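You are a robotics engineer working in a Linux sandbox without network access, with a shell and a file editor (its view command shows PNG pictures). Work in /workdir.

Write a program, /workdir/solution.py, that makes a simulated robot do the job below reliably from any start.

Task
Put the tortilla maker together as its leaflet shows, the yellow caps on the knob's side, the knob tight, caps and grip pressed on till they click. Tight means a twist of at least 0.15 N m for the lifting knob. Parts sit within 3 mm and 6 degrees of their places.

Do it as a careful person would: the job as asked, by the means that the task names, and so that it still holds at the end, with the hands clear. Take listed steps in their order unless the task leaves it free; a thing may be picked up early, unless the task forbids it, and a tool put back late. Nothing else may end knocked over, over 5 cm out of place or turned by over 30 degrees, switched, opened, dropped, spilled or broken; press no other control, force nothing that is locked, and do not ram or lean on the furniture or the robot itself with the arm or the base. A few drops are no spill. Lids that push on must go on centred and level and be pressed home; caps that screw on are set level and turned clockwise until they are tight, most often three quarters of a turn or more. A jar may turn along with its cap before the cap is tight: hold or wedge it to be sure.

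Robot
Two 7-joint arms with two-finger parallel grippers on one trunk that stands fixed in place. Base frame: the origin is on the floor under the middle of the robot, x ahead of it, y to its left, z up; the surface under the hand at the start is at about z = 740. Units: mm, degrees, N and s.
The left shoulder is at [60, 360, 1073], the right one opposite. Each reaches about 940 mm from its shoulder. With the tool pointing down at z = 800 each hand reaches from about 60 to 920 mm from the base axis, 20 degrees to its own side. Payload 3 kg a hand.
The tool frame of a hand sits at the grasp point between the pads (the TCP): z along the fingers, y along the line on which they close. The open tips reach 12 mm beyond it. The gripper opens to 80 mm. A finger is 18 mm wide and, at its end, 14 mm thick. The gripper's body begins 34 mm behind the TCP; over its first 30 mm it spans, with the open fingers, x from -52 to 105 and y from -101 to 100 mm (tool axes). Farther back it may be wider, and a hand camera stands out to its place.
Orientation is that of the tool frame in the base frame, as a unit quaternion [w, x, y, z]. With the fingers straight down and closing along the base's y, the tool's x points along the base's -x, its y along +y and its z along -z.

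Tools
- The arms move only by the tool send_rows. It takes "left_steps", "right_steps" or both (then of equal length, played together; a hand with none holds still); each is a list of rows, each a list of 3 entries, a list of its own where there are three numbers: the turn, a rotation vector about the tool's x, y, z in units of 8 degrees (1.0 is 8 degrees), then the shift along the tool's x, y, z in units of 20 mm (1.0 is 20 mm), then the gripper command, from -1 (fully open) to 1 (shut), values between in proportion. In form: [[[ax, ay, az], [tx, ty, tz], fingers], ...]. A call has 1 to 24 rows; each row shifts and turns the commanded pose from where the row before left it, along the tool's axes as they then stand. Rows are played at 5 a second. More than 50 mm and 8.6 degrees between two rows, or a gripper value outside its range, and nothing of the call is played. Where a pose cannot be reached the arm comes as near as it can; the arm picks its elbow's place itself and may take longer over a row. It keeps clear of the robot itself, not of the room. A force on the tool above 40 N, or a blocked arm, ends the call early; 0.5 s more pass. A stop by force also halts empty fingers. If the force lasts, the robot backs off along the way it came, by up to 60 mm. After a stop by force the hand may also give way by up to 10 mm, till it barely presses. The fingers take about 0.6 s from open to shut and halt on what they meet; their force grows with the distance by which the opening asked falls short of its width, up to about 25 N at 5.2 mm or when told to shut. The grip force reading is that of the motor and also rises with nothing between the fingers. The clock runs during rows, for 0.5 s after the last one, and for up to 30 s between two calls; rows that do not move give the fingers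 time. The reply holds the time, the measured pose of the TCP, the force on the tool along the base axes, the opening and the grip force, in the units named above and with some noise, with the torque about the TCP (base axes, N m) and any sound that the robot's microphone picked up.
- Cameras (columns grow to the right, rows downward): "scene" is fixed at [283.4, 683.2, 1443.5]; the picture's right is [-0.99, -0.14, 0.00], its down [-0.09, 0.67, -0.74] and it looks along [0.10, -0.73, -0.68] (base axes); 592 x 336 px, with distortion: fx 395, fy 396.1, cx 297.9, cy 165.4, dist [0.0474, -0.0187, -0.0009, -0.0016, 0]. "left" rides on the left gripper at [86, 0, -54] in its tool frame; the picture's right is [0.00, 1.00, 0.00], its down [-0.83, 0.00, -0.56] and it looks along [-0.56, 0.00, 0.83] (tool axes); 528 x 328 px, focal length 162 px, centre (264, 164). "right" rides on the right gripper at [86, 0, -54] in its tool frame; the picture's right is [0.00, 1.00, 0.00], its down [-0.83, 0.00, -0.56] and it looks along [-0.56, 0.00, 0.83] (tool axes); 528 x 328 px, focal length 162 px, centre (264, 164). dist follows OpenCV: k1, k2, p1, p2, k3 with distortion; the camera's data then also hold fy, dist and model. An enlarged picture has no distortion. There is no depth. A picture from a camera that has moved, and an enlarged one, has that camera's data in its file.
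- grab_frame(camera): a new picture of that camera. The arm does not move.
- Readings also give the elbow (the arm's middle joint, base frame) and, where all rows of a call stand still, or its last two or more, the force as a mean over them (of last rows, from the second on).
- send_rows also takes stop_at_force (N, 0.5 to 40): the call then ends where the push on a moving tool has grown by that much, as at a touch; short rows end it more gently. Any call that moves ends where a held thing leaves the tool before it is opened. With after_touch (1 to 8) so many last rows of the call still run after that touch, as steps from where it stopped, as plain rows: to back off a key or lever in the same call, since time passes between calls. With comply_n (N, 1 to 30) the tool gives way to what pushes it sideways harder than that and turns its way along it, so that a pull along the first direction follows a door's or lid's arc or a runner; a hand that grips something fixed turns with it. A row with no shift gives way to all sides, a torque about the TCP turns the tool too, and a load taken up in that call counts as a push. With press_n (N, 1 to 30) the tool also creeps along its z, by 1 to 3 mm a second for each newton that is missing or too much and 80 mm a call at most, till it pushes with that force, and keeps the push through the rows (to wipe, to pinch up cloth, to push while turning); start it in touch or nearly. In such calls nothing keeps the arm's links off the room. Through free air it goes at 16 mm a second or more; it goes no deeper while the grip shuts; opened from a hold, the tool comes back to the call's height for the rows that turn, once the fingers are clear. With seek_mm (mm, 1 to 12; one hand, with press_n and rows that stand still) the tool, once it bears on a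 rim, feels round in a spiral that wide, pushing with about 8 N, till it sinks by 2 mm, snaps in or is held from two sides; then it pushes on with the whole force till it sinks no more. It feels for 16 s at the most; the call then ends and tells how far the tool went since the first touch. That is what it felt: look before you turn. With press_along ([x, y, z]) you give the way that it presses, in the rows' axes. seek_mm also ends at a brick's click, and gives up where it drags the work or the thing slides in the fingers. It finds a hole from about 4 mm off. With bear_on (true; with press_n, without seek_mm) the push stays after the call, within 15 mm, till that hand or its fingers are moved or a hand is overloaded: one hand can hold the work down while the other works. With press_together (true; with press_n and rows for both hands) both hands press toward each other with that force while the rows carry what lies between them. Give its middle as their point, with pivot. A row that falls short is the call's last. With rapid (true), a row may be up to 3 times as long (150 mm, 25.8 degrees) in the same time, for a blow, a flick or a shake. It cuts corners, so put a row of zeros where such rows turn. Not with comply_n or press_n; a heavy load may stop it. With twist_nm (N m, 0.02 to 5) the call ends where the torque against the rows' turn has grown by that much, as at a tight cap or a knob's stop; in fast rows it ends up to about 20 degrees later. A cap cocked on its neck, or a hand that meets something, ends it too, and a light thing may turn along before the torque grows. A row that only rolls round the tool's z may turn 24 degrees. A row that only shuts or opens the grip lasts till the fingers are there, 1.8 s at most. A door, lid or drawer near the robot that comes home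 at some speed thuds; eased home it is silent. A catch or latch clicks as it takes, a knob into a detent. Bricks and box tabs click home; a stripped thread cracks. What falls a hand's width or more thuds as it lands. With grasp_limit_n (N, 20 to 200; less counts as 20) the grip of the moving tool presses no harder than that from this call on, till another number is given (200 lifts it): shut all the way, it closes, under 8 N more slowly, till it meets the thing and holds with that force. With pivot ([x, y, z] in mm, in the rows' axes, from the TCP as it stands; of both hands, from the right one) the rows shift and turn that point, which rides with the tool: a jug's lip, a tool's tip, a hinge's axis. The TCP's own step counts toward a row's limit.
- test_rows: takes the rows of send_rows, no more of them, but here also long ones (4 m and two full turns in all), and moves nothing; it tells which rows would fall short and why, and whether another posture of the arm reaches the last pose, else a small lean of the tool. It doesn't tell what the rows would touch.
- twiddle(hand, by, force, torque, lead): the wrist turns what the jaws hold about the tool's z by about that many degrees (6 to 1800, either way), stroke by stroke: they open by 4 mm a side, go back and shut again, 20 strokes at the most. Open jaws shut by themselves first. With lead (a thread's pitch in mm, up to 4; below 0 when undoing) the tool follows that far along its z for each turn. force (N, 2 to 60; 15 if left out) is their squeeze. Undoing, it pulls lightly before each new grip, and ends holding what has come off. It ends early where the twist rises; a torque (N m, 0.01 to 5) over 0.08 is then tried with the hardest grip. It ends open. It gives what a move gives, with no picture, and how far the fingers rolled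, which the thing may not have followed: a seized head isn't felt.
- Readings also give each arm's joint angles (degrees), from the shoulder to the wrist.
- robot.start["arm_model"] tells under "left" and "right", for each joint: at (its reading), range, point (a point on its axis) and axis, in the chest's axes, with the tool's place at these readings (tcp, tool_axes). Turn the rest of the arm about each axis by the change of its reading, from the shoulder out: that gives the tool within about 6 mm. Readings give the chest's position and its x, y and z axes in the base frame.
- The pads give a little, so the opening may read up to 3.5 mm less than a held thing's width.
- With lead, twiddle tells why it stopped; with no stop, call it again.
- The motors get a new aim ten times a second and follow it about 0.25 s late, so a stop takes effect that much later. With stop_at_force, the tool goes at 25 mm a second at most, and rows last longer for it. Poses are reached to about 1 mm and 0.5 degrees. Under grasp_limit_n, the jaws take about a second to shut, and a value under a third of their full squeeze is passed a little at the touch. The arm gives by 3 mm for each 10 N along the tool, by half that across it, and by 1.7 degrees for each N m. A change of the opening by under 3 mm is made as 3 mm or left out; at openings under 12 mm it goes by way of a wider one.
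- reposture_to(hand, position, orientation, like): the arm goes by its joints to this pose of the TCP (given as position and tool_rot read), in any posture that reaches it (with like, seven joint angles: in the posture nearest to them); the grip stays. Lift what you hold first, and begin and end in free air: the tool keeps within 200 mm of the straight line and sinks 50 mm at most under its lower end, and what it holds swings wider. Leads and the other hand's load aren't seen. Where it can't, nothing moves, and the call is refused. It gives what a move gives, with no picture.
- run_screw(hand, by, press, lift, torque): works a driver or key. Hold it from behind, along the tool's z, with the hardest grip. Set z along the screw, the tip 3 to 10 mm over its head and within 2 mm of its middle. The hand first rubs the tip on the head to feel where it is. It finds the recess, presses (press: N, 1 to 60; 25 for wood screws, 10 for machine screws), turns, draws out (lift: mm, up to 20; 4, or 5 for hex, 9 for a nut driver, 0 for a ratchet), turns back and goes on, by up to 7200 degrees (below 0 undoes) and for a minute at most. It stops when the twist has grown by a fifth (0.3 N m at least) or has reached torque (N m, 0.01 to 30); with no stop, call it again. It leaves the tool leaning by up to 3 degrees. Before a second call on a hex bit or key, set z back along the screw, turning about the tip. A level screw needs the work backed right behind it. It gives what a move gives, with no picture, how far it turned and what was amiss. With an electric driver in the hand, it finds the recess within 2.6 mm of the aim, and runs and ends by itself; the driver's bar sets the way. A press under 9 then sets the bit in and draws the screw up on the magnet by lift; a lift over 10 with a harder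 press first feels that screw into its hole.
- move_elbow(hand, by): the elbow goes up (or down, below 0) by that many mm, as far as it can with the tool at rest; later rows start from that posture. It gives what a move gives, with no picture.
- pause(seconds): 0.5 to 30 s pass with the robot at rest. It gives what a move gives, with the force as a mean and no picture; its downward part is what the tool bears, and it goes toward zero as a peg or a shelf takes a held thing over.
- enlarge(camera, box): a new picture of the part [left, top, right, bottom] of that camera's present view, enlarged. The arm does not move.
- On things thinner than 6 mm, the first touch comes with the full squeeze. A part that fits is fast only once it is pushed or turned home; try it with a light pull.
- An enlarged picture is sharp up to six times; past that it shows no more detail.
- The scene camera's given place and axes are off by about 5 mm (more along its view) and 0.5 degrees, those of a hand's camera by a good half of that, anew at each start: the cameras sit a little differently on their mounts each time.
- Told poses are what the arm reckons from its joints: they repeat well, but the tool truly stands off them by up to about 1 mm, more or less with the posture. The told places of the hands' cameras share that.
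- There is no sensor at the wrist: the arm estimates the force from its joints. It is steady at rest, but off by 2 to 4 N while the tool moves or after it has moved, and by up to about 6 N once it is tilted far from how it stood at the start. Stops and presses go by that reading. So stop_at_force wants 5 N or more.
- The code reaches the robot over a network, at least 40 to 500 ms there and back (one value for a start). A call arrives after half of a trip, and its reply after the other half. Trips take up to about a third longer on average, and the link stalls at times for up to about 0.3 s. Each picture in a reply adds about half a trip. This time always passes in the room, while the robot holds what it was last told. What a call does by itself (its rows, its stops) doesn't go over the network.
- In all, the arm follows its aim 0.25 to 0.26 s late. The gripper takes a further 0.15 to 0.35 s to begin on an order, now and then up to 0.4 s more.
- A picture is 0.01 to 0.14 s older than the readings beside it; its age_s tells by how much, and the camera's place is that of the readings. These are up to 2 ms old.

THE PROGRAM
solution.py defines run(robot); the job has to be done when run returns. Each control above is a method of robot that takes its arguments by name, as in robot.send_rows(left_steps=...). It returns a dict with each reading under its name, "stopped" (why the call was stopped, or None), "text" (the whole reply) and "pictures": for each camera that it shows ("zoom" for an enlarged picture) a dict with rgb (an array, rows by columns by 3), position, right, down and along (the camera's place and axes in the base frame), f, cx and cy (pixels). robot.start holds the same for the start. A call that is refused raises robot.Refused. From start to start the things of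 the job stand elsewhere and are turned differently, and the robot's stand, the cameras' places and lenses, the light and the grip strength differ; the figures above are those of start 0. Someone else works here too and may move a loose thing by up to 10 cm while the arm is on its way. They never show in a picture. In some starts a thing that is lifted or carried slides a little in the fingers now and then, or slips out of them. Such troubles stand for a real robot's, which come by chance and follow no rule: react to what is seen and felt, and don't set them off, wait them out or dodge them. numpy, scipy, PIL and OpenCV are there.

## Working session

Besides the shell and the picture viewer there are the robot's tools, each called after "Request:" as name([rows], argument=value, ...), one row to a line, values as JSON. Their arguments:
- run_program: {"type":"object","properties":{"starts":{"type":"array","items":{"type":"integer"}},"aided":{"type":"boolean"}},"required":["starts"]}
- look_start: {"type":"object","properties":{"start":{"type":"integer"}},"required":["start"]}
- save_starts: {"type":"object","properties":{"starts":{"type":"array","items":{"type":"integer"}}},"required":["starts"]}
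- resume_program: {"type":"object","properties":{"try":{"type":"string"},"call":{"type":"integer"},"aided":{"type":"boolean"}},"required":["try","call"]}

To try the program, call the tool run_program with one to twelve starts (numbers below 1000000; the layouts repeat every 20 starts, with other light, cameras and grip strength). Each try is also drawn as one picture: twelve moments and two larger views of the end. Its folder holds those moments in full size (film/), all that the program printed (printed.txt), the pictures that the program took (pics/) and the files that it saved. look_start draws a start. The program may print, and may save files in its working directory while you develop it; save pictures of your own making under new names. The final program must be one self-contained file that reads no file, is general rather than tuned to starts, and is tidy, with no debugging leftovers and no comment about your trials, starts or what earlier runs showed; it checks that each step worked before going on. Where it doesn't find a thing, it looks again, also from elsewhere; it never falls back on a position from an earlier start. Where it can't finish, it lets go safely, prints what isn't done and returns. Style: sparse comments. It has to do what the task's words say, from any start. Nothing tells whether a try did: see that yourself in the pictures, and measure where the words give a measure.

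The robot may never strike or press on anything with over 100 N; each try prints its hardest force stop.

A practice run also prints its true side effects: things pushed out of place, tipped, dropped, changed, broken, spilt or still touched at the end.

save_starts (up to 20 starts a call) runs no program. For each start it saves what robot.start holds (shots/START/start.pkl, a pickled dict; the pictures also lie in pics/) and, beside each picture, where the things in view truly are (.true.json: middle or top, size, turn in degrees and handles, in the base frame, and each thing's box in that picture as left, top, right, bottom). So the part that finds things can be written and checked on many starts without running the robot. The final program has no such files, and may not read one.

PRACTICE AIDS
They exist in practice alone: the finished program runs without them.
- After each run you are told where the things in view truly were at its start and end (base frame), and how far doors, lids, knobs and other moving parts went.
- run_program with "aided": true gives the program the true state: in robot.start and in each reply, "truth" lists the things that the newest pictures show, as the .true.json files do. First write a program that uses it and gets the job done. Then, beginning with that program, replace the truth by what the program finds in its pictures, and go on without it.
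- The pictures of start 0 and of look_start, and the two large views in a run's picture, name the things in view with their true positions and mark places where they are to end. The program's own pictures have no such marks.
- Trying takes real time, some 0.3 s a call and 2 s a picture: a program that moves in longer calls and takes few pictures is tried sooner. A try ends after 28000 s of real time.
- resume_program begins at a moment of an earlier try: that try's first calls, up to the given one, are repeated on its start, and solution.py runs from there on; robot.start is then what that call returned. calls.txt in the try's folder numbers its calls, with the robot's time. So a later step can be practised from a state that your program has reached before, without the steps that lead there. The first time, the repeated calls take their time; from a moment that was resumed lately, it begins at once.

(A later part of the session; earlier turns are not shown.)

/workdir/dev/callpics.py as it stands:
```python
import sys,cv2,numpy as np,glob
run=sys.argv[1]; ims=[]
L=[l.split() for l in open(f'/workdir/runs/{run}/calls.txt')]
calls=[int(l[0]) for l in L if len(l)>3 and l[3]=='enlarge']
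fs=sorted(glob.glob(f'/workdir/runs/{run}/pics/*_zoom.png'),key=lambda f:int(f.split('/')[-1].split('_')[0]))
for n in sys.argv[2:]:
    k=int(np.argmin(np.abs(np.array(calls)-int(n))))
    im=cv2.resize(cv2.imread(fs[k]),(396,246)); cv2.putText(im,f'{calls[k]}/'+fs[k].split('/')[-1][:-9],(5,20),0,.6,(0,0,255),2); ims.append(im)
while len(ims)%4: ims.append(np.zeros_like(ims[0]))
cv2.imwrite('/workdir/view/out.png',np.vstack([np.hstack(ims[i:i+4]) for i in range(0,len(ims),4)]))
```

```bash
cd /workdir && cat src/i_skill.py
```

```text
# ---------------------------------------------------------------- handling parts

SPIRAL = np.array([0.3 * np.sqrt(k) * np.array([0, np.sin(2.4 * k), np.cos(2.4 * k)]) for k in range(18)])


def inspect(arm, thing):
    """Measures a loose part from close by, and makes sure that it and its neighbours are where they were."""
    world = arm.world
    arm.rest()
    if forget_moved(world, [arm.look(box=(0, 0, 1, 1))], thing.middle):
        raise Failed("something has been moved")
    views = [arm.look(thing.points)]
    level = grounded(thing)
    start, freedom = (thing.pose, (3, 3, 0.7, 0.5, 0.5, 3)) if level is None else (level, FLAT)
    others = [] if thing.kind in SPURS else LOOKALIKES.get(thing.kind, [])
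    fits = [refit(world, views, thing, freedom, start=start @ other) for other in [UPRIGHT] + others]
    shown = lambda T: thing.shape.edges[views[0].outline(thing.shape, T, screens_for(thing, world.things))[0], 14].sum()
    T, score = max([(fits[0][0], fits[0][1] + 0.03)] + fits[1:], key=lambda r: (r[1] - 0.4) * shown(r[0]))
    log("inspect", thing.kind, [(round(s, 2), round(shown(U))) for U, s in fits], T[:3, 3] - thing.pose[:3, 3], angle(T, thing.pose))  # DEV
    same, thing.pose = alike(thing.kind, T, thing.pose, 5, 7), T
    if score < (0.45 if same else 0.75):
        world.forget(thing)
    if score < 0.45 or not same:
        raise Failed(f"the {thing.kind} does not lie as it did")


def close_on(thing, grasp, loose=True):
    arm, world = grasp.arm, grasp.arm.world
    log("take", thing.kind, arm.side, thing.middle, grasp.cost, rotvec(grasp.tool))  # DEV
    thing.pose = grasp.start
    world.misses.append((arm, thing.pose @ grasp.tool))
    arm.other.park()
    arm.fingers(grasp.width + SLACK)
    arm.travel(raised(backed(thing.pose @ grasp.tool, 25), 25))
    if loose:
        inspect(arm, thing)
    arm.go(backed(thing.pose @ grasp.tool, 25), 60)
    left = advance(arm, 25 * arm.aim[:3, 2], 9, 25)
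    if left < 2.5 or advance(arm, left * arm.aim[:3, 2], 9, 8) < 3:
        arm.fingers(0)
    log("closed", arm.gap, arm.read("grasp_force"), arm.read("force"))  # DEV
    if not -4 < arm.gap - grasp.width < 2:
        if loose:
            world.forget(thing)
        raise Failed(f"the fingers missed the {thing.kind}")
    world.misses.pop()


def take(thing, grasp):
    arm = grasp.arm
    close_on(thing, grasp)
    arm.bear(thing)
    arm.go(raised(arm.aim, 30), 50)
    arm.rest()
    see_held(arm)


def release(arm, width):
    thing, arm.held = arm.held, None
    if thing:
        thing.pose = arm.pose @ arm.hold
    arm.fingers(width + SLACK)
    if stopped := arm.line(backed(arm.aim, 25), 60):
        raise Failed(f"the {arm.side} hand is caught ({stopped})")
    arm.aim = arm.pose
    arm.go(raised(arm.aim, 25), 100)


def see_base(world, views, kinds=("base", "short post", "tall post")):
    """Measures the base with its posts. The more of it the plate hides, the more of its pose is taken as known."""
    base, firm = world.base, [t for t in world.assembly if t.kind in kinds]
    others, freedom = [t for t in world.things if t not in firm], (3, 3, 2, 0.3, 0.3, 3)
    for plate in world.all("plate"):
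        freedom = FLAT if plate.seated else freedom if plate in world.around() else (3, 3, 0, 0, 0, 0)
    start = shift(*base.pose[:2, 3], np.median(world.heights)) @ turn(Z, heading(base.pose[:3, 0]))
    T, score = refit(world, views, joined(firm), freedom, start=start, known=others)
    if score < 0.45:
        raise Failed("the base is not where it was")
    if freedom[2]:
        world.heights.append(T[2, 3])
    world.carry(T @ inv(base.pose))


def align(arm, seat, gap, focus=None, anchor=None):
    """Brings the held part to the gap before its seat, seeing both in the same pictures.

    anchor is the mating part, a point on it, and where that point belongs on the base."""
    world, thing = arm.world, arm.held
    for limit in (1, 1, 1, 1.5, 2):
        arm.rest()
        thing.pose = arm.pose @ arm.hold
        close = [] if focus is None else [near(apply(thing.pose, focus), 26)]
        views = [arm.look(points) for points in [world.base.points, thing.points] + close]
        see_held(arm, views[1:])
        see_base(world, views)
        goal = world.base.pose @ seat @ inv(arm.hold)
        if anchor:
            mate, point, place = anchor
            seen = refit(world, views, mate, (1, 1, 0, 0, 0, 0.3))[0]
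            error = apply(inv(world.base.pose) @ seen, point) - place
            goal = shift(world.base.pose[:3, :3] @ (error - error @ unit(gap) * unit(gap))) @ goal
            log("anchor", apply(inv(world.base.pose) @ seen, point) - place)  # DEV
        if arm.room(goal) < -0.5 or arm.chain.solve(goal, passes=1)[0] is None:
            raise Failed(f"the {thing.kind} has slid too far in the fingers")
        T = shift(world.base.pose[:3, :3] @ gap) @ goal
        settled = distance(T, arm.aim) < 1.3 * limit and angle(T, arm.aim) < limit ** 2
        log("align", thing.kind, "daim", T[:3, 3] - arm.aim[:3, 3], angle(T, arm.aim), "hold", arm.hold[:3, 3], "base", world.base.pose[:3, 3], rotvec(world.base.pose))  # DEV
        arm.go(T, 30, stop_at_force=10)
        if settled:
            return
    raise Failed(f"the {thing.kind} does not hold still")


def advance(arm, way, force, speed=15):
    """Moves till the push has grown by the force. Returns how much of the way is left."""
    start, end = arm.pose, shift(way) @ arm.aim
    arm.line(end, speed, stop_at_force=force)
    left = float((start[:3, 3] + way - arm.pose[:3, 3]) @ unit(way))
    if "on the row's line" in arm.world.state["text"]:
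        arm.aim = shift(-left * unit(way)) @ end
    log("advance", way, "moved", arm.pose[:3, 3] - start[:3, 3], "left", left, arm.read("force"), bool(arm.world.state["stopped"]))  # DEV
    return left


def lower(arm, drop, force, short=2.7, spread=1.4):
    """Lowers the held part till it is at most so far short, trying a little aside where it catches."""
    goal = raised(arm.aim, -drop)
    for aside in spread * np.roll(SPIRAL, -1, axis=1):
        if aside.any():
            arm.line(shift(aside + drop * Z) @ goal, 10)
        if (drop := advance(arm, -drop * Z, force, 20 if drop > 15 else 9)) < short:
            return
    raise Failed(f"the {arm.held.kind} does not go down into its place")


def press(arm, direction, force, rows=4, **options):
    start = arm.pose  # DEV
    along = (direction @ arm.pose[:3, :3]).tolist()
    arm.world.play({arm: [arm.aim] * rows}, press_n=force, press_along=along, **options)
    log("press", options, "moved", arm.pose[:3, 3] - start[:3, 3], arm.read("force"), brief(arm.world.state))  # DEV


def check_seat(arm, thing, seat, limit=3.0, turn_limit=4.0):
    """Looks whether a part that has been let go lies in its seat."""
    world = arm.world
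    arm.rest()
    views = [arm.look(world.base.points), arm.look(thing.points)]
    see_base(world, views)
    thing.pose, score = refit(world, views, thing, (2, 2, 2, 2, 2, 2))
    goal = world.base.pose @ seat
    thing.seated = False  # DEV
    log("check", thing.kind, score, apply(inv(world.base.pose), thing.middle) - apply(seat, thing.shape.middle), rotvec(inv(goal) @ thing.pose))  # DEV
    if score < 0.45 or not alike(thing.kind, thing.pose, goal, limit, turn_limit):
        raise Failed(f"the {thing.kind} is not in its place")
    thing.seated = True


def set_down(arm, grasp):
    arm.travel(raised(grasp.goal, 25) @ inv(arm.hold))
    arm.rest()
    see_held(arm)
    arm.go(raised(grasp.goal, 6) @ inv(arm.hold), 40)
    advance(arm, -7.5 * Z, 6, 10)
    release(arm, grasp.width)


def best_of(plans):
    return min(((thing, plan) for thing, plan in plans if plan), key=lambda p: p[1].cost, default=(None, None))


def plan_clearing(world, things):
    """A loose part that keeps the hands from one of these, and a way to move it off."""
    others = [t for t in world.around() if t.kind in GRASPS and not t.seated]
    for thing, other in itertools.product(things, others):
        if other is not thing and other.clearance(thing.points) < 40 and picks(world, thing, [other]):
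            if grasp := plan_stopover(world, None, other, picks(world, other)):
                return other, grasp
    return None, None


def shoved(thing, point, way, steps=8):
    """The poses that a part on the table goes through while a point of it is moved along the way."""
    poses = [thing.pose]
    for at in np.linspace(point, point + way, steps, endpoint=False):
        lever = (at - apply(poses[-1], thing.shape.middle)) * (1, 1, 0)
        spin = np.cross(lever, way / steps)[2] / (lever @ lever + (thing.shape.size / 4) ** 2)
        poses.append(shift(at + way / steps) @ turn(Z, np.degrees(spin)) @ shift(-at) @ poses[-1])
    return poses


def ways_out(world, thing):
    """The pushes that best open a part to the fingers, each as its worth, a point of the part and a way."""
    if thing.kind == "lever" and abs(thing.pose[2, 0]) > 0.55:  # from its narrow side, a rising push rolls it over
        return [(0, thing.middle, s * unit(np.cross(thing.pose[:3, 1], Z)) + 3 * Z) for s in (-10, 10)]
    sizes, found = thing.shape.hi - thing.shape.lo, []
    spots = [0] if sizes.max() < 60 else [0, -sizes.max() / 3, sizes.max() / 3]
    for spot, length, a in itertools.product(spots, (15, 30, 45, 70, 130), range(0, 360, 15)):
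        point, way = thing.middle + spot * thing.pose[:3, sizes.argmax()], length * turn(Z, a)[:3, 0]
        poses = shoved(thing, point, way)
        rooms = [leeway(world, thing, T) for T in poses]
        if min(rooms) > min(rooms[0], 2) - 1.5 and abs(unit(point - thing.middle) @ unit(way)) < 0.6:
            found.append((min(rooms[-1], 32) - length / 10, point, way, Thing(thing.kind, poses[-2])))
    found = [(worth + 4 * min(len(picks(world, moved, [thing])), 10), point, way)
             for worth, point, way, moved in sorted(found, key=lambda f: f[0])[-80:]]
    return sorted(found, key=lambda f: f[0])[-25:]


def rake(world, thing):
    """Frees a part that the fingers can't get around: pushes it from behind, or else draws it under the fingertips."""
    points, options = thing.points - thing.middle * (1, 1, 0), []
    foot, top = points[:, 2].min(), points[np.linalg.norm(points[:, :2], axis=1) < 20, 2].max()
    ways = ways_out(world, thing)
    for (worth, point, way), arm, yaw, pitch in itertools.product(ways, world.arms.values(), range(0, 360, 30), (0, 12, -12)):
        heights = [top] if way[2] else [foot + 5, foot + 0.6 * (top - foot)]
        touches = [(0, height, 2 * k + 3 * bool(yaw % 90)) for k, height in enumerate(heights)]
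        touches += [(0, top + 2, 10), (5, top + 2, 14)] * np.allclose(point, thing.middle)
        for ahead, height, cost in touches:
            T = backed(pinch(np.r_[point[:2], height] + ahead * unit(way), heading(way) + yaw, pitch), 11)
            options.append((cost + abs(pitch) / 4 + 12 * world.repeats(arm, T) - worth, arm, T, way, height > top))
    for _, arm, T, way, on_top in sorted(options, key=lambda o: o[0]):
        start = T
        while not on_top and (lack := 4 - thing.clearance(apply(start, hand_shape(0).skin))) > 1.5:
            start, way = shift(-lack * unit(way)) @ start, way + lack * unit(way)
        if all(arm.effort(shift(step) @ start, 0, [thing]) < 7 for step in (0 * Z, way, way / 2, 40 * Z)):
            log("rake", thing.kind, thing.middle, way, on_top, arm.side, start[:3, 3], rotvec(T), _)  # DEV
            world.misses.append((arm, T))
            arm.other.park()
            arm.fingers(0)
            arm.travel(raised(start, 30))
            advance(arm, -(30 + 6 * on_top) * Z, 6, 12)
            arm.line(raised(arm.aim, -2 * on_top), 10)
            arm.line(shift(way) @ arm.aim, 20, stop_at_force=14 if on_top else 7)
            return arm.go(raised(arm.aim, 45), 60)


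def draw_base_near(world, x=630):
    """Draws the base toward the robot by a post, as far as x, so that the hands get at its far end."""
    posts = [t for t in world.assembly if "post" in t.kind]
    way = min(world.base.pose[0, 3] - x, world.base.points[:, 0].min() - world.area[0, 0])
    while way > 15 and min(t.clearance(world.base.points - (way + 5) * X) for t in world.around(world.assembly)) < 3:
        way -= 5
    if way <= 15 or not posts:
        return
    post = min(posts, key=lambda t: t.pose[0, 3])
    grasp = cheapest(picks(world, post), [shift(-way * X) @ post.pose], lambda g, goal: strain(g, goal, world.assembly))
    if not grasp:
        return
    close_on(post, grasp, loose=False)
    left = advance(grasp.arm, -way * X, 22, 25)
    world.carry(shift((left - way) * X))
    release(grasp.arm, grasp.width)
    grasp.arm.rest()
    see_base(world, [grasp.arm.look(world.base.points)])


def fetch(world, task):
    """Picks up a part and brings it before one of its seats. Returns the grasp and that seat."""
    for _ in range(5):
        on_base = [t for t in world.loose(task.kind) if world.base.is_within(25, np.r_[t.middle[:2], TABLE])]
        options = {thing: picks(world, thing) for thing in on_base or world.loose(task.kind)}
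        thing, grasp = best_of((t, plan_placing(world, task, t, grasps)) for t, grasps in options.items())
        limit = grasp.cost - 3 if grasp else np.inf
        moved, move = best_of((t, plan_stopover(world, task, t, grasps, limit))
                              for t, grasps in options.items() if grasps and limit > 10)
        if not grasp and not move:
            moved, move = plan_clearing(world, options)
        if move:
            take(moved, move)
            set_down(move.arm, move)
        elif grasp:
            seat = inv(world.base.pose) @ grasp.goal
            take(thing, grasp)
            grasp.arm.travel(world.base.pose @ shift(task.entry) @ seat @ inv(grasp.arm.hold))
            grasp.arm.entry = grasp.arm.aim
            world.misses.append((grasp.arm, grasp.goal @ grasp.tool))
            return grasp, seat
        else:
            break
    for thing, grasps in options.items():
        behind_base = thing.middle[0] > world.base.points[:, 0].max() and world.base.is_within(90, thing.middle)
        if grasps or behind_base:
            draw_base_near(world, max(480, world.base.pose[0, 3] - 80))
        if not picks(world, thing):
            rake(world, thing)
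        world.forget(thing)
    raise Failed(f"no way to bring the {task.kind} to its place" if options else f"the {task.kind} is nowhere to be seen")
```

```bash
cd /workdir && cat src/j_steps.py
```

```text
# ---------------------------------------------------------------- the leaflet's steps

ROLLS = [turn(X, a) for a in (0, -12, 12, -24, 24)]
HINGES = {"plate": (103, 57), "lever": (-103, 80)}
LEVELS = {"plate": 24, "lever": 69}
FAR_ENDS = {"plate": (55, -51, 0), "lever": (0, 155, 0)}
PUSH_FITS = {"cap": (18, 11.5), "grip": (60, 24)}  # length, and how far it goes over its mate
STUD = shift(55, -51, 44)


def fit_liner(world):
    grasp, seat = fetch(world, Task("liner", [shift(0, 0, 20)], 25 * Z))
    arm, thing = grasp.arm, grasp.arm.held
    align(arm, seat, 10 * Z)
    nudge(arm, arm.aim)
    lower(arm, 9.5, 6, spread=2.2)
    centre, square = arm.aim, 1.4 * np.array([(1, 1, 0), (1, -1, 0), (-1, -1, 0), (-1, 1, 0), (0, 0, 0)])
    for corner in square:  # its far edge may lie on the rim unfelt
        arm.line(shift(world.base.pose[:3, :3] @ corner) @ centre, 5, stop_at_force=10)
    release(arm, grasp.width)
    check_seat(arm, thing, seat, 2, 1.2)


def fit_post(world, kind, y):
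    holes = [shift(x, y, 8) for x in (-26, 26)]
    holes = [hole for hole in holes if all(distance(world.base.pose @ hole, t.pose) > 5 for t in world.assembly)]
    for hole in holes:
        if post := started(world, kind, hole, Z, 2):
            post.pose, post.seated = world.base.pose @ hole, True
            return
    grasp, seat = fetch(world, Task(kind, [hole @ twin for hole in holes for twin in twins(kind)], 36 * Z, (0, 0, 18)))
    arm, thing = grasp.arm, grasp.arm.held
    align(arm, seat, 20 * Z, (0, 0, 0))
    if advance(arm, -23 * Z, 7, 10) > 5:
        press(arm, -Z, 15, seek_mm=2)
    release(arm, grasp.width)
    check_seat(arm, thing, seat, 3.5)
    thing.pose = world.base.pose @ seat


def nudge(arm, goal):
    """A very small level move, repeated till the readings show it."""
    for _ in range(5):
        way, twist = (goal - arm.pose)[:3, 3] * (1, 1, 0), rotvec(goal @ inv(arm.pose))[2]
        way[np.abs(way) < 0.3] = 0
        if not way.any() and abs(twist) < 0.2:
            break
        arm.go(shift(arm.aim[:3, 3] + 0.7 * way) @ turn(Z, 0.8 * twist) @ shift(-arm.aim[:3, 3]) @ arm.aim, 15, stop_at_force=10)


def see_hinge(arm, thing):
    """Measures how the plate or the lever lies between its posts, by its long edges and its end. Returns how well they show."""
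    world, (y, z), gauge = arm.world, HINGES[thing.kind], joined([thing])
    edges = gauge.shape.edges
    gauge.shape.edges = edges[(np.abs(edges[:, 4]) > 0.9) | (edges[:, 1] / y > 1.1)]
    end, inward = apply(world.base.pose, [(0, y + way * np.sign(y), z + 15) for way in (15, -18)])
    peer(arm, inward, world.base.middle)  # from here the end shows against the table
    views = [arm.look(world.base.points), arm.look(near(end, 42))]
    see_base(world, views)
    across = (inv(world.base.pose) @ thing.pose)[0, 3]
    starts = [world.base.pose @ shift(across, along, LEVELS[thing.kind]) for along in (0, -4, 4, -8, 8)]
    fits = [refit(world, views, gauge, FLAT, start=start, known=world.around([thing])) for start in starts]
    thing.pose, score = max(fits, key=lambda r: r[1])
    return score


def see_lie(arm, thing):
    """Measures how the plate or the lever lies on the base itself, whose posts may lean. Returns how well it shows."""
    world = arm.world
    peer(arm, *apply(world.base.pose, [125 * Z, 125 * Y, -125 * Y]))
    views = [arm.look(apply(world.base.pose, [(-90, y, 24), (90, y, 24), (0, y, 98), (0, 0, 24)])) for y in (-130, 130)]
    see_base(world, views, ["base"])
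    seat = world.base.pose @ shift(LEVELS[thing.kind] * Z)
    starts = [seat @ shift(along * Y) @ turn(Z, yaw) for along in (0, -3.5, 3.5) for yaw in (0, -1, 1)]
    fits = [refit(world, views, thing, FLAT, start=start) for start in starts]
    thing.pose, score = max(fits, key=lambda r: r[1] - 0.006 * distance(r[0], seat))
    return score


def true_up(world, kind, see=see_lie):
    """Sets the plate or the lever straight, with its hole on the hinge's line."""
    thing, seat = world.all(kind)[0], shift(LEVELS[kind] * Z)
    grasp = easiest(world, thing)
    arm, marks = grasp.arm, np.array([HINGES[kind][0] * Y, FAR_ENDS[kind]])
    arm.other.park()
    for limit in (1, 1, 1, 1.25, 1.6, np.inf):
        score = see(arm, thing)
        at_hinge, at_end = apply(inv(world.base.pose @ seat) @ thing.pose, marks) - marks
        log("true_up", thing.kind, score, at_hinge, at_end)  # DEV
        if max(abs(at_hinge[0]) / 2, abs(at_hinge[1]) / 0.5, np.linalg.norm(at_end) / 1.2) < limit:
            break
        close_on(thing, dataclasses.replace(grasp, start=thing.pose), loose=False)
        along = (inv(thing.pose) @ arm.pose - grasp.tool)[1, 3]  # across, the fingers have centred the part
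        nudge(arm, world.base.pose @ seat @ shift(along * Y) @ grasp.tool)
        release(arm, grasp.width)
        thing.pose = world.base.pose @ seat
    if score < 0.4 or np.linalg.norm([at_hinge, at_end], axis=1).max() > 2.8:
        raise Failed(f"the {kind} does not lie straight")


def fit_plate(world):
    """The plate only just fits between the posts, so it passes the tall ones at a distance and the short ones leaning on the tall."""
    grasp, seat = fetch(world, Task("plate", [shift(LEVELS["plate"] * Z)], 90 * Z))
    arm, thing = grasp.arm, grasp.arm.held
    hover = lambda *offset: arm.go(world.base.pose @ shift(offset) @ seat @ inv(arm.hold), 12)
    align(arm, seat, 84 * Z, (0, 100, 30))
    for y, height in ((4.5, 84), (-2, 62)):
        hover(0, y, height)
        lower(arm, 22, 8)
    for x in (0, 1.8, -1.8, 3.4, -3.4):  # a bar that lands on a post tips the plate in the fingers, unfelt
        hover(x, -0.4, 37)
        advance(arm, -15 * Z, 8)
        arm.rest()
        see_held(arm)
        log("bar", x, apply(inv(world.base.pose @ seat) @ thing.pose, 100 * Y))  # DEV
        if apply(inv(world.base.pose @ seat) @ thing.pose, 100 * Y)[2] < 26:
            break
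    else:
        raise Failed("the plate does not go between the posts")
    lower(arm, 16, 12)
    advance(arm, -9 * Z, 9, 10)
    release(arm, grasp.width)
    check_seat(arm, thing, seat, 6, 2)


def fit_lever(world):
    grasp, seat = fetch(world, Task("lever", [shift(LEVELS["lever"] * Z)], 43 * Z))
    arm, thing = grasp.arm, grasp.arm.held
    align(arm, seat, 35 * Z, (0, -103, 5))
    lower(arm, 29, 8)
    advance(arm, -9 * Z, 8, 10)
    release(arm, grasp.width)
    check_seat(arm, thing, seat, 6, 2)


def thread_pin(arm, pin, seat):
    """Feeds the pin in short steps, following the base, and tries a little aside where it catches on a rim."""
    world = arm.world
    offset = (inv(world.base.pose) @ arm.aim @ arm.hold)[:3, 3] - seat[:3, 3]
    out, centre, catches = offset[0], offset * (0, 1, 1), 0

    def feed(out):
        arm.line(world.base.pose @ shift(out * X + centre + SPIRAL[catches]) @ seat @ inv(arm.hold), 10, stop_at_force=6)
        f, st, b = arm.read("force"), bool(world.state["stopped"]), world.base.pose  # DEV
        pin.pose = arm.pose @ arm.hold
        see_base(world, [arm.look(world.base.points)])
        rel = inv(world.base.pose @ shift(seat[:3, 3])) @ pin.pose  # DEV
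        log("feed", out, catches, "head", rel[:3, 3], "F", f @ b[:3, :3], st, "base", apply(inv(b) @ world.base.pose, seat[:3, 3]) - seat[:3, 3], angle(b, world.base.pose))  # DEV
        return (inv(world.base.pose) @ pin.pose)[0, 3] - seat[0, 3]

    while catches < (len(SPIRAL) if out < -14 else 5):
        if catches:
            feed(out - 2.5)
        aim, hold = min(out + 6, 0.7), arm.hold
        out = max(out, feed(aim))
        if -64 < out < -58 and not catches:
            see_held(arm)
            log("midway", angle(arm.hold, hold), (arm.hold - hold)[:3, 3])  # DEV
            if angle(arm.hold, hold) > 15:
                raise Failed("the pin has missed the hole")
            arm.hold = hold
        if out < aim - 3:
            catches += 1
        elif aim > 0:
            return
        else:
            centre, catches = np.clip(0.9 * (centre + SPIRAL[catches]), -1.5, 1.5), 0
    if out < -45:  # farther in, it is let go to find its own line
        raise Failed("the pin does not go through")


def nearest(world, point):
    """The fitted part that is closest to a point of the base."""
    return min((t for t in world.assembly if t.seated), key=lambda t: np.linalg.norm(t.middle - apply(world.base.pose, point)))


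def post_anchor(world, side, y, z):
    post, hole = nearest(world, (26 * side, y, 45)), np.array([36 * side, y, z])
    return post, apply(inv(post.pose) @ world.base.pose, hole), hole


def fit_pin(world, hinge):
    y, z = HINGES[hinge]
    seat = shift(-54, y, z)
    true_up(world, hinge, see_hinge)
    if pin := started(world, "pin", seat, -X, 72):
        grasp = easiest(world, pin)
        close_on(pin, grasp, loose=False)
        seat[:3, :3] = (inv(world.base.pose) @ pin.pose)[:3, :3]
        grasp.arm.bear(pin, world.base.pose @ shift(-100 * X) @ seat @ grasp.tool)
    else:
        unseen = lambda grasp, goal: 25 * hides_tip(grasp.arm, inv(grasp.tool))
        grasp, seat = fetch(world, Task("pin", [seat @ roll for roll in ROLLS], -100 * X, extra=unseen))
        pin = grasp.arm.held
        align(grasp.arm, seat, -93 * X, (103, 0, 0), post_anchor(world, -1, y, z))
    thread_pin(grasp.arm, pin, seat)
    release(grasp.arm, grasp.width)
    check_seat(grasp.arm, pin, seat, 4.5)


def best_stroke(arm, goal):
    """The yaw at which the hand best begins its clockwise strokes on the knob, and how long they can be."""
    knobs, yaws = arm.world.all("knob"), range(360, 0, -10)
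    poses = [goal @ backed(pinch(GRASPS["knob"][0][0], yaw), 4) for yaw in yaws]
    rolls = [arm.chain.solve(T, passes=1)[0][6] if arm.effort(T, 28 + SLACK, knobs) < 12 else np.nan for T in poses]
    unbroken = np.abs(np.diff(rolls * 2)) < 25
    ways = [10 * int(np.cumprod(unbroken[k:k + 13]).sum()) - 20 for k in range(len(yaws))]
    way, _, yaw = max((way, -abs(np.nan_to_num(roll) + 55), yaw - 10) for way, roll, yaw in zip(ways, rolls, yaws))
    return yaw, way


def tighten(arm, turns):
    """Screws the knob down in strokes till the fingers feel a lasting twist against them."""
    world, top = arm.world, arm.aim
    way = best_stroke(arm, world.base.pose @ STUD)[1]
    idle, felt = [arm.read("wrist_torque")[2]], [0.0]

    def roll(degrees, step, **options):
        path = between(arm.aim, backed(arm.aim, -degrees / 200) @ turn(Z, degrees), int(np.ceil(abs(degrees) / step)))
        world.play({arm: path}, **options)
        return arm.read("wrist_torque")[2] - np.mean(idle)

    for turned in np.arange(0, turns + 3, way / 360):
        if turned < turns - 1.5:
            roll(way, 22 if turned else 8, twist_nm=0.35)
        while turned >= turns - 1.5 and angle(arm.aim, top) < way - 20:
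            felt.append(roll(15, 8))
            if felt[-1] > 0.2 or np.mean(felt[-2:]) > 0.13:
                twist = np.mean([roll(1.5, 1) for _ in range(8)])
                log("twist", turned, turns, np.array(felt[-3:]), twist, np.mean(idle))  # DEV
                if twist > 0.18:
                    return
        arm.fingers(28 + SLACK)
        roll(-angle(arm.aim, top), 22)
        top = backed(top, -way / 360 * (turned < turns))
        arm.go(top)
        idle.append(arm.read("wrist_torque")[2])
        arm.fingers(0)
        if not 24 < arm.gap < 30:
            break
    raise Failed("the knob does not get tight")


def started(world, kind, seat, direction, reach):
    """The loose part, if any, that is on its way into the seat already. It is taken to be in line with that seat."""
    for thing in world.loose(kind):
        out = (inv(world.base.pose) @ thing.pose - seat)[:3, 3] @ direction
        in_line = world.base.pose @ shift(max(out, 0) * direction) @ seat
        if out < reach and alike(kind, thing.pose, in_line, 9, 15):
            thing.pose = in_line
            return thing
    return None


def fit_knob(world):
    goal, plate = world.base.pose @ STUD, world.all("plate")[0]
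    strokes = {arm: best_stroke(arm, goal) for arm in world.arms.values()}
    log("strokes", list(strokes.values()))  # DEV

    def begins_stroke(grasp, pose):
        yaw, way = strokes[grasp.arm]
        return way > 40 and angle(pose @ grasp.tool, goal @ pinch((0, 0, 0), yaw)) < 5

    if knob := started(world, "knob", STUD, Z, 9):
        arm = max(strokes, key=lambda a: strokes[a][1])
        close_on(knob, Grasp(arm, pinch((0, 0, 24), strokes[arm][0]), 28, 0, start=shift(knob.pose[:3, 3] - goal[:3, 3]) @ goal))
    else:
        grasp, seat = fetch(world, Task("knob", [STUD @ turn(Z, a) for a in range(0, 360, 10)], 30 * Z, filter=begins_stroke))
        arm, knob = grasp.arm, grasp.arm.held
        align(arm, seat, 16 * Z, (0, 0, -5), (plate, (55, -51, 31), (55, -51, 55)))
        lower(arm, 13, 6, 5.5)
        knob.pose, arm.held = arm.pose @ arm.hold, None
    tighten(arm, knob.pose[2, 3] - (world.base.pose @ STUD)[2, 3])
    knob.pose = goal
    release(arm, 28)
    arm.rest()
    plate.pose = refit(world, [arm.look(plate.points)], plate, FLAT)[0]
    knob.pose = plate.pose @ raised(STUD, -LEVELS["plate"])
    check_seat(arm, knob, inv(world.base.pose) @ knob.pose, 3.5, 6)
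    knob.pose = world.base.pose @ STUD


def props(arm, point, direction, besides, ignore=()):
    """The ways to push on a point with the side of the shut fingers, beside these postures of the other arm: costs and poses."""
    options, effort = [], lambda T: max(arm.effort(T, 0, ignore, q) for q in besides if q is not None)
    for sense, tilt, roll in itertools.product((1, -1), (0, 15, 30, 42), span(30, 15)):
        T = shift(point) @ turn(direction, roll) @ pinch((0, 0, 0), heading(sense * direction), -sense * tilt)
        T = shift(-12 * direction) @ T @ shift(9 * sense, 0, -10 if tilt else -4)
        cost = effort(shift(7 * direction) @ T) + ((tilt - 15) / 15) ** 2 + (roll / 20) ** 2
        if np.isfinite(cost):
            cost += (effort(T) + effort(raised(T, 40))) / 2
        options.append((cost, T))
    return sorted(options, key=lambda o: o[0])


def prop(arm, point, direction, ahead=None):
    """Sets the shut fingers against a point. ahead is a posture that the other arm has yet to take."""
    arm.fingers(0)
    for cost, T in props(arm, point, direction, [arm.other.read("joint angles"), ahead]):
        if np.isfinite(cost) and arm.has_route(T):
            arm.travel(T)
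            return advance(arm, 13 * direction, 6, 10)
    raise Failed(f"no way for the {arm.side} hand to push")


def squeeze(arm, direction):
    """Presses both hands toward each other, harder and harder, till what lies between them snaps."""
    world, helper = arm.world, arm.other
    apart = distance(arm.pose, helper.pose)
    for _ in range(16):
        pushes = np.array([-arm.read("force"), helper.read("force")]) @ direction
        log("squeeze", pushes, apart - distance(arm.pose, helper.pose), arm.read("force"))  # DEV
        if "snap" in world.heard or pushes.min() > 29 or pushes.max() > 34 or distance(arm.pose, helper.pose) < apart - 12:
            break
        if SKIP and arm.gap > 5 and pushes.min() > 6: break  # DEV
        uneven = np.clip(0.15 * (pushes[1] - pushes[0]), -1.5, 1.5)
        steps = {arm: uneven + 1.8, helper: uneven - 1.8}
        world.play({hand: between(hand.aim, shift(step * direction) @ hand.aim, 2) for hand, step in steps.items()})
    world.play({hand: between(hand.aim, hand.pose, 5) for hand in (arm, helper)})


def withdraw(arm, direction):
    arm.go(shift(-8 * direction) @ arm.aim, 30)
    arm.go(raised(shift(-12 * direction) @ arm.aim, 45), 80)


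def push_fit(world, kind, seat, anchor, mate, back):
    """Slides a cap or the grip onto its mate and presses it home, while the other hand backs the mate."""
    length, depth = PUSH_FITS[kind]
    out, costs = seat[:3, 0], {}
    inward = -world.base.pose[:3, :3] @ out
    if any(t.seated and distance(t.pose, world.base.pose @ seat) < 8 for t in world.all(kind)):
        return

    def backing(grasp, goal):
        q = grasp.arm.chain.solve(goal @ grasp.tool)[0]
        key = (grasp.arm, *np.round(q / 10))
        if key not in costs:
            before = grasp.arm.chain.solve(shift(-(depth + 20) * inward) @ goal @ grasp.tool)[0]
            costs[key] = props(grasp.arm.other, apply(mate.pose, back), -inward, [q, before], world.loose(kind))[0][0]
        return costs[key]

    world.heard = ""
    if thing := started(world, kind, seat, out, depth - 3):
        grasp = easiest(world, thing, backing)
        arm = grasp.arm
        close_on(thing, grasp, loose=False)
        arm.hold = inv(arm.aim) @ thing.pose
        prop(arm.other, apply(mate.pose, back), -inward)
    else:
        grasp, seat = fetch(world, Task(kind, [seat @ roll for roll in ROLLS], (depth + 20) * out, extra=backing))
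        arm, thing = grasp.arm, grasp.arm.held
        at_goal = arm.chain.solve(grasp.goal @ grasp.tool, arm.read("joint angles"))[0]
        prop(arm.other, apply(mate.pose, back), -inward, at_goal)
        align(arm, seat, (depth + 12) * out, (-8, 0, 0), anchor)
        slide_on(arm, inward, depth)
    thing.pose, arm.held = arm.pose @ arm.hold, None
    squeeze(arm, inward)
    thing.pose, thing.seated = world.base.pose @ seat, "snap" in world.heard
    release(arm, grasp.width)
    if not thing.seated:
        prop(arm, apply(thing.pose, (length + 2) * X), inward)
        squeeze(arm, inward)
        thing.seated = "snap" in world.heard
        withdraw(arm, inward)
    withdraw(arm.other, -inward)
    arm.other.park()
    if not thing.seated:
        raise Failed(f"the {kind} did not click")
    arm.rest()
    see_base(world, [arm.look(world.base.points)])


def slide_on(arm, inward, depth):
    """From 12 mm before the mate's end, slides the held part over it, trying a little aside where it catches."""
    start, axes, backed_at = shift(9 * inward) @ arm.aim, (arm.aim @ arm.hold)[:3, :3], arm.other.pose
    for aside in 1.8 * SPIRAL:
        arm.go(shift(axes @ aside) @ start, 15)
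        left = advance(arm, (depth + 0.5) * inward, 7, 8) + (arm.other.pose - backed_at)[:3, 3] @ inward
        if left < depth / 2 - 2:
            return
    raise Failed(f"the {arm.held.kind} does not go on")


def fit_cap(world, hinge):
    y, z = HINGES[hinge]
    push_fit(world, "cap", shift(37.5, y, z), post_anchor(world, 1, y, z), nearest(world, (-3, y, z)), (0, 0, 0))


def fit_grip(world):
    lever = world.all("lever")[0]
    push_fit(world, "grip", shift(0, 125, 80) @ turn(Z, 90), (lever, (0, 149, 11), (0, 149, 80)), lever, (0, -118, 11))


def get_ready(world):
    for arm in world.arms.values():
        arm.park()
        arm.calibrate()
    survey(world, afresh=True)


TRIES = 12
STEPS = [
    ("finding the parts", get_ready),
    ("the liner", fit_liner),
    ("the first short post", fit_post, "short post", 103),
    ("drawing the base into reach", draw_base_near),
    ("the second short post", fit_post, "short post", 103),
    ("the first tall post", fit_post, "tall post", -103), ("the second tall post", fit_post, "tall post", -103),
    ("drawing the base into reach", draw_base_near),
    ("the plate", fit_plate), ("the plate's pin", fit_pin, "plate"),
    ("the knob", fit_knob), ("straightening the plate", true_up, "plate"),
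    ("the lever", fit_lever), ("the lever's pin", fit_pin, "lever"),
    ("the first cap", fit_cap, "plate"), ("the second cap", fit_cap, "lever"),
    ("the grip", fit_grip), ("straightening the lever", true_up, "lever"),
]


def put_away(arm):
    """Draws a held part back from the work and lays it on the table."""
    world, thing = arm.world, arm.held
    if arm.entry is not None and arm.line(arm.entry, 15, stop_at_force=7):
        return release(arm, arm.gap)
    grasp = Grasp(arm, inv(arm.hold), arm.gap, 0, goal=arm.origin)
    try:
        return set_down(arm, plan_stopover(world, None, thing, [grasp]) or grasp)
    except Failed:
        log("put_away", traceback.format_exc())  # DEV
        if not arm.held:
            raise
    spot = (free_spots(world, thing) + [apply(arm.origin, thing.shape.middle)])[0]
    arm.travel(shift(*(spot - arm.aim[:3, 3])[:2], TABLE + min(thing.shape.size + 20, 150) - arm.aim[2, 3]) @ arm.aim)
    advance(arm, (TABLE + 14 - arm.aim[2, 3]) * Z, 6, 15)
    return release(arm, arm.gap)


def retire(arm):
    if arm.held:
        put_away(arm)
    arm.park()


def clear_hands(world):
    """Frees both hands and takes them away from the work."""
    first, second = sorted(world.arms.values(), key=lambda a: a.held is not None)
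    for arm in (first, second):
        arm.line(arm.pose, 30)
        if not arm.held and arm.room(arm.pose) < 14:
            release(arm, arm.gap if arm.opening == 0 and arm.gap > 3 else arm.opening - SLACK)
    try:
        retire(first)
    finally:
        retire(second)


def persist(world, name, step, *arguments):
    """Tries a step several times, clearing the hands and looking over the table anew in between. Returns whether it worked."""
    world.misses = []
    for attempt in range(TRIES):
        try:
            if attempt:
                clear_hands(world)
            if attempt and step is not get_ready:
                survey(world)
            step(world, *arguments)
            return True
        except (Failed, world.robot.Refused) as error:
            print(f"Setback with {name}: {error}.")
            failed(world, error, attempt)  # DEV
    return False


def run(robot):
    robot = dev_robot(robot)  # DEV
    world, todo = World(robot), list(STEPS)
    todo = dev_restore(world)  # DEV
    checkpoint(world, len(STEPS) - len(todo))  # DEV
    while todo and persist(world, *todo[0]):
        todo.pop(0)
        checkpoint(world, len(STEPS) - len(todo))  # DEV
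    if todo:
        print(f"Not done: {', '.join(step[0] for step in todo)}.")
    for _ in range(3):
        try:
            return clear_hands(world)
        except (Failed, robot.Refused) as error:
            print(f"The hands are not clear yet: {error}.")
```

```bash
cd /workdir && cat src/h_plan.py; cat dev/stuck.py; grep -n "CHECKPOINT\|rake\|SETBACK\|setback" runs/070_start288/log.txt | cut -c1-220 | tail -40
```

```text
# ---------------------------------------------------------------- choosing grasps

# Where each part is pinched: the points, best first, the yaws of the hand with the part's width there, and the pitches.
POST_SIDES = {0: 30, 90: 20, 180: 30, 270: 20}
GRASPS = {
    "liner": ([(94.5, 0, 15)], {90: 7, 270: 7}, span(45, 15)),
    "short post": ([(0, 0, z) for z in (54, 40, 27, 60)], POST_SIDES, span(90, 15)),
    "tall post": ([(0, 0, z) for z in (78, 56, 34, 84)], POST_SIDES, span(90, 15)),
    "plate": ([(0, 3, 33), (0, -12, 33)], {90: 29.6, 270: 29.6}, span(30, 10)),
    "lever": ([(0, 5, 12), (0, -30, 12), (0, 40, 12)], {90: 30, 270: 30}, span(40, 10)),
    "pin": ([(7, 0, 0), (5, 0, 0), (40, 0, 0), (72, 0, 0)], {0: 18}, (*span(20, 10), -38, 38, -56, 56)),
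    "cap": ([(12.5, 0, 0.6), (14, 0, 0.6), (5, 0, 0)], {180: 16.5}, span(60, 10)),
    "grip": ([(32, 0, 0), (44, 0, 0), (14, 0, 0)], {0: 26, 180: 26}, span(60, 15)),
    "knob": ([(0, 0, 20), (0, 0, 16)], {0: 28}, span(150, 15)),
}
# Further yaws, which only do for moving a part to a better place.
MAKESHIFTS = {"liner": {0: 29.4, 180: 29.4}, "pin": {180: 18}, "cap": {0: 16.5, 90: 17, 270: 17}, "knob": {180: 28}}
SLACK = 8  # how much wider than a part the fingers open around it


@dataclasses.dataclass
class Grasp:
    arm: Arm
    tool: np.ndarray  # in the part's frame
    width: float
    cost: float
    makeshift: bool = False
    start: np.ndarray = None  # the part's pose when it is taken
    goal: np.ndarray = None


@dataclasses.dataclass
class Task:
    """Where a part is to go, in the frame of the base."""
    kind: str
    seats: list
    entry: np.ndarray  # from the seat to where the part is clear of it
    joint: tuple = None  # the point of the part that the camera should see
    extra: object = None  # a further cost of a grasp at its goal
    filter: object = None  # whether a grasp will do at its goal


def same_poses(thing):
    """The poses that the part can equally be said to have."""
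    if thing.kind not in ROUND:
        return [max((thing.pose @ twin for twin in twins(thing.kind)), key=lambda T: round(T[2, 2], 1))]
    axis = ROUND[thing.kind]
    level = min((thing.pose @ turn(axis, a) for a in span(90, 0.5)), key=lambda T: abs(T[2, 1]))
    return [level @ turn(axis, a) for a in range(0, 360, 30)]


def all_grasps(world, kind):
    points, widths, pitches = GRASPS[kind]
    sides = {**widths, **MAKESHIFTS.get(kind, {})}
    for arm, (k, point), yaw, pitch, way in itertools.product(world.arms.values(), enumerate(points), sides, pitches, (3, 5.5, 8)):
        endwise, by_shaft = kind == "cap" and yaw % 180, kind == "pin" and k > 1
        if not endwise or k == pitch == 0:
            tool = backed(pinch(SHAPES[kind].middle if endwise else point, yaw, pitch), way)
            cost = min((pitch / 30) ** 2, 5) + (way - 3) / 2.5 + 1.5 * k
            yield Grasp(arm, tool, 8 if by_shaft else sides[yaw], cost, by_shaft or yaw not in widths)


def strain(grasp, pose, ignore=()):
    """The effort of holding a part that is at this pose, and of getting to and from it."""
    T = pose @ grasp.tool
    if T[2, 2] > -0.45 or abs(T[2, 1]) > 0.55:
        return np.inf
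    cost = grasp.arm.effort(T, grasp.width + SLACK, ignore)
    if np.isfinite(cost):
        cost += 0.3 * grasp.arm.effort(raised(backed(T, 25), 25), grasp.width + SLACK, ignore)
        cost += min(grasp.arm.chain.solve(grasp.arm.lifted(raised(T, 50), 60), passes=1)[1], 10)
    return cost + (lean(T[:3, 2], -Z) / 40) ** 2


def picks(world, thing, ignore=()):
    """The ways to take a part where it lies, the easiest first. Those like one that has failed count as harder."""
    options = []
    for grasp, start in itertools.product(all_grasps(world, thing.kind), same_poses(thing)):
        cost = grasp.cost + strain(grasp, start, ignore)
        if np.isfinite(cost):
            cost += 3 * world.repeats(grasp.arm, start @ grasp.tool)
            options.append(dataclasses.replace(grasp, cost=cost, start=start))
    return sorted(options, key=lambda g: g.cost)


def easiest(world, thing, extra=lambda grasp, pose: 0):
    """The best grasp on a part that is not lifted; a hand that is near it is preferred."""
    grasps = [g for g in picks(world, thing) if not g.makeshift]
    if grasp := cheapest(grasps, [thing.pose], lambda g, pose: distance(g.arm.aim, pose) / 100 + extra(g, g.start)):
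        return grasp
    raise Failed(f"no way to take hold of the {thing.kind}")


def placing_cost(world, task, thing, grasp, goal):
    T, entry = goal @ grasp.tool, shift(world.base.pose[:3, :3] @ task.entry)
    if grasp.makeshift or lean(T[:3, 2], -Z) > 47 or task.filter and not task.filter(grasp, goal):
        return np.inf
    cost = strain(grasp, goal, [thing])
    if np.isinf(cost) or np.isinf(strain(grasp, entry @ goal, [thing])):
        return np.inf
    if task.joint is not None:
        screens = [s for t in world.assembly for s in t.solids]
        cost += 4 * hidden(apply(goal, [task.joint]), (T @ grasp.arm.mount)[:3, 3], screens)[0]
    cost += 8 * (lean(T[:3, 2], -Z) > 33) + 4 * max(0, world.repeats(grasp.arm, T) - 1)
    return cost + (task.extra(grasp, goal) if task.extra else 0)


def cheapest(grasps, goals, price, limit=np.inf):
    best = None
    for grasp, goal in itertools.product(grasps, goals):
        if grasp.cost >= limit:
            break
        cost = grasp.cost + price(grasp, goal)
        if cost < limit:
            best, limit = dataclasses.replace(grasp, cost=cost, goal=goal), cost
    return best


def plan_placing(world, task, thing, grasps):
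    return cheapest(grasps, [world.base.pose @ seat for seat in task.seats], functools.partial(placing_cost, world, task, thing))


def free_spots(world, thing):
    """Places on the bare table, the roomiest and most central first."""
    (x0, y0), (x1, _) = world.area
    spots = np.array([(x, y, TABLE + 2) for x in np.arange(x0 + 50, x1 - 150, 25) for y in np.arange(y0 + 100, 350, 25)])
    room = np.minimum(clearances(spots, [s for t in world.around([thing]) for s in t.solids]), spots[:, 0] - x0)
    radius = thing.shape.size / 2
    worth = np.minimum(room - radius, 60) - 0.15 * np.linalg.norm(spots[:, :2] - (480, 0), axis=1)
    chosen = []
    for k in np.argsort(-worth):
        if room[k] > 12 + min(radius, 60) and all(np.linalg.norm(spots[k] - spot) > 90 for spot in chosen):
            chosen.append(spots[k])
    return [spot - 2 * Z for spot in chosen[:10]]


def leeway(world, thing, pose):
    """How far the part at this pose would be from the other things and from the table's edges."""
    points = apply(raised(pose, 3), thing.shape.skin)
    return min([t.clearance(points) for t in world.around([thing])] + [(points[:, :2] - world.area[0]).min()])


def landings(thing):
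    """The stances in which a part can be set down, each with the tilt from which it then has to settle."""
    stances = range(3 if "post" in thing.kind else 1)
    if thing.kind not in ROUND or max(T[2, 2] for T in same_poses(thing)) > 0.95:
        return [(probes(thing.kind, stance)[0], 0) for stance in stances]
    tilts = [(0, 0), (15, 15), (-15, 15)] + ([(105, 40), (-105, 40)] if thing.kind == "knob" else [(30, 30), (-30, 30)])
    return [(on_floor(thing.shape, turn(Y, pitch)), tilt) for pitch, tilt in tilts]


def plan_stopover(world, task, thing, grasps, limit=np.inf):
    """A way to set the part down so that it can then be taken to its seat, or at least be stood up."""
    every, stances = list(all_grasps(world, thing.kind)), landings(thing)
    onward = sorted((p for g in every if task and g.cost < 3 and (p := plan_placing(world, task, thing, [g]))), key=lambda g: g.cost)
    righting = [dataclasses.replace(g, cost=40) for g in every[2::3] if lean(g.tool[:3, 2], -Z) > 38
                and lean(g.tool[:3, 2], -Z) < 63 and apply(stances[0][0] @ g.tool, hand_shape(30).skin)[:, 2].min() > 0]
    best, price = None, lambda g, pose: strain(g, pose, [thing])
    for spot in free_spots(world, thing) if onward or not task else ():
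        for (stance, tilt), yaw in itertools.product(stances, range(0, 360, 30)):
            pose = shift(spot) @ turn(Z, yaw) @ stance
            if thing.shape.is_large and leeway(world, thing, pose) < 25:
                continue
            second = cheapest(onward + righting, [pose], price, limit) if task else None
            later = tilt / 4 + (second.cost if second else 80 * bool(task))
            if first := cheapest(grasps, [pose], price, limit - later):
                limit = first.cost + later
                best = dataclasses.replace(first, cost=limit)
        if best and limit < 25:
            break
    return best


__name__='x'
exec(open('dev/kin_sim.py').read())
def log(*a):
    if a[0] in('take','rake'): print(*a)
def prep(run,k,kind):
    w=load(run,k); part=None
    for a in w.arms.values(): a.aim=a.pose
    for t in w.things:
        if t.kind=='clutter' and abs(t.shape.size-SHAPES[kind].size)<.1: t.kind=kind; t.shape=SHAPES[kind]; part=t
    w.robot=Kin(w); return w,part
def attempt(f,*a):
    try: f(*a); print('ok')
    except Failed as e: print('FAIL',e)
1:[0 0s r0] CHECKPOINT 0
21:[87 96s r354] CHECKPOINT 1
34:[125 165s r425] CHECKPOINT 2
45:[155 207s r528] CHECKPOINT 3
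50:[165 227s r558] CHECKPOINT 4
80:[180 252s r596] CHECKPOINT f180
83:[235 300s r817] rake short post [870.73 228.54 761.23] [-45.   0.   0.] True left [868.44 228.54 799.64] [179.01  -0.    18.82] -20.61
98:[240 344s r843] CHECKPOINT f240
101:[293 388s r968] rake short post [873.33 239.9  768.19] [-45.   0.   0.] True left [871.35 238.76 802.28] [-170.    -45.55  -17.87] -24.43
116:[298 431s r994] CHECKPOINT f298
119:[351 474s r1071] rake short post [874.81 237.56 767.92] [-70.   0.   0.] True left [873.67 239.54 801.8 ] [ 84.69 146.69  -8.9 ] -23.68
134:[356 505s r1089] CHECKPOINT f356
137:[409 548s r1146] rake short post [874.36 235.63 764.62] [-45.   0.   0.] True left [872.38 236.77 797.44] [ 43.57 162.61  -4.58] -22.99
152:[414 572s r1161] CHECKPOINT f414
155:[467 616s r1219] rake short post [874.6  234.88 763.97] [-70.   0.   0.] True left [872.31 234.88 796.52] [  0. 168.  -0.] -22.81
170:[472 639s r1234] CHECKPOINT f472
173:[525 681s r1287] rake short post [875.66 234.53 764.44] [-70.   0.   0.] True left [873.67 233.39 797.17] [-43.57 162.61   4.58] -22.38
188:[530 704s r1302] CHECKPOINT f530
191:[583 750s r1366] rake short post [887.95 236.07 764.96] [-130.    0.    0.] True left [885.97 237.21 797.96] [170.   -45.55  17.87] -14.57
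206:[589 788s r1390] CHECKPOINT f589
```

```bash
cd /workdir && sed -n 50,135p runs/070_start288/log.txt | cut -c1-260 | grep -v "File \|\^\^" | head -70; python3 dev/callpics.py 070_start288 235 240; ls runs/070_start288/*.png
```

```text
[165 227s r558] CHECKPOINT 4
[165 227s r561] take short post left [821.58 328.12 772.5 ] 2.29 [  0. 165.   0.]
[171 239s r572]    weak fit fit_0171_023_short 0.35
[171 239s r572] inspect short post [(0.97, 154), (0.35, 166)] [ 0.45 -0.07  0.  ] 3.73
[173 242s r574] advance [  5.1    3.98 -24.15] moved [  5.1   3.6 -24. ] left 0.20 [-0.5  0.1  0.9] False
[174 243s r576] closed 29.90 39.9 [-0.4  0.2  0.6]
[180 252s r596]   > reposture_to stopped (left hand): the held thing left the tool;  is now the measured one
[180 252s r596] FAILED Failed('the short post slipped out of the fingers') 
  Traceback (most recent call last):
  <run_path>.Failed: the short post slipped out of the fingers
  
[180 252s r596] CHECKPOINT f180
[235 300s r653] follow_base 0.91 0.21 0.03
[235 300s r783] found ['short post'] short post [870.73 228.54 761.23] 0.61
[235 300s r817] rake short post [870.73 228.54 761.23] [-45.   0.   0.] True left [868.44 228.54 799.64] [179.01  -0.    18.82] -20.61
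[237 338s r838]   > send_rows stopped in row 15 (left hand): the force on the tool changed by as much as was asked;  now lies on the row's line, as far along as
[237 338s r838] advance [ -0.  -0. -36.] moved [  0.7   0.1 -28.6] left 7.40 [-1.2 -1.1  0.4] True
[240 344s r843] FAILED Failed('no way to bring the short post to its place') 
  Traceback (most recent call last):
  <run_path>.Failed: no way to bring the short post to its place
  
[240 344s r843] CHECKPOINT f240
[293 388s r893] follow_base 0.88 0.05 0.02
[293 388s r954] found ['short post'] short post [873.33 239.9  768.19] 0.82
[293 388s r968] rake short post [873.33 239.9  768.19] [-45.   0.   0.] True left [871.35 238.76 802.28] [-170.    -45.55  -17.87] -24.43
[295 426s r990]   > send_rows stopped in row 15 (left hand): the force on the tool changed by as much as was asked;  now lies on the row's line, as far along as
[295 426s r990] advance [ -0.  -0. -36.] moved [  0.1  -0.3 -28.5] left 7.50 [-0.8 -1.1  1.3] True
[298 431s r994] FAILED Failed('no way to bring the short post to its place') 
  Traceback (most recent call last):
  <run_path>.Failed: no way to bring the short post to its place
  
[298 431s r994] CHECKPOINT f298
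[351 474s r1042] follow_base 0.89 0.17 0.02
[351 474s r1048] found ['short post'] short post [874.81 237.56 767.92] 0.81
[351 474s r1071] rake short post [874.81 237.56 767.92] [-70.   0.   0.] True left [873.67 239.54 801.8 ] [ 84.69 146.69  -8.9 ] -23.68
[353 498s r1085]   > send_rows stopped in row 15 (left hand): the force on the tool changed by as much as was asked;  now lies on the row's line, as far along as
[353 498s r1085] advance [ -0.  -0. -36.] moved [  0.1  -0.3 -28. ] left 8.00 [-1.5 -0.2 -0.2] True
[356 505s r1089] FAILED Failed('no way to bring the short post to its place') 
  Traceback (most recent call last):
  <run_path>.Failed: no way to bring the short post to its place
  
[356 505s r1089] CHECKPOINT f356
[409 548s r1134] follow_base 0.90 0.37 0.03
runs/070_start288/film.png
```

```bash
cd /workdir && for d in runs/070_start*; do echo $d $(grep -c -i "leant\|other arm" $d/raw.txt) $(grep -c Setback $d/printed.txt); done; cat dev/callpics.py | head -30
```

```text
runs/070_start280 0 0
runs/070_start281 0 1
runs/070_start282 0 0
runs/070_start283 0 0
runs/070_start284 0 2
runs/070_start287 0 1
runs/070_start288 0 8
runs/070_start289 0 1
runs/070_start297 0 1
runs/070_start298 0 1
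runs/070_start305 0 1
runs/070_start306 0 0
import sys,cv2,numpy as np,glob
run=sys.argv[1]; ims=[]
L=[l.split() for l in open(f'/workdir/runs/{run}/calls.txt')]
calls=[int(l[0]) for l in L if len(l)>3 and l[3]=='enlarge']
fs=sorted(glob.glob(f'/workdir/runs/{run}/pics/*_zoom.png'),key=lambda f:int(f.split('/')[-1].split('_')[0]))
for n in sys.argv[2:]:
    k=int(np.argmin(np.abs(np.array(calls)-int(n))))
    im=cv2.resize(cv2.imread(fs[k]),(396,246)); cv2.putText(im,f'{calls[k]}/'+fs[k].split('/')[-1][:-9],(5,20),0,.6,(0,0,255),2); ims.append(im)
while len(ims)%4: ims.append(np.zeros_like(ims[0]))
cv2.imwrite('/workdir/view/out.png',np.vstack([np.hstack(ims[i:i+4]) for i in range(0,len(ims),4)]))
```

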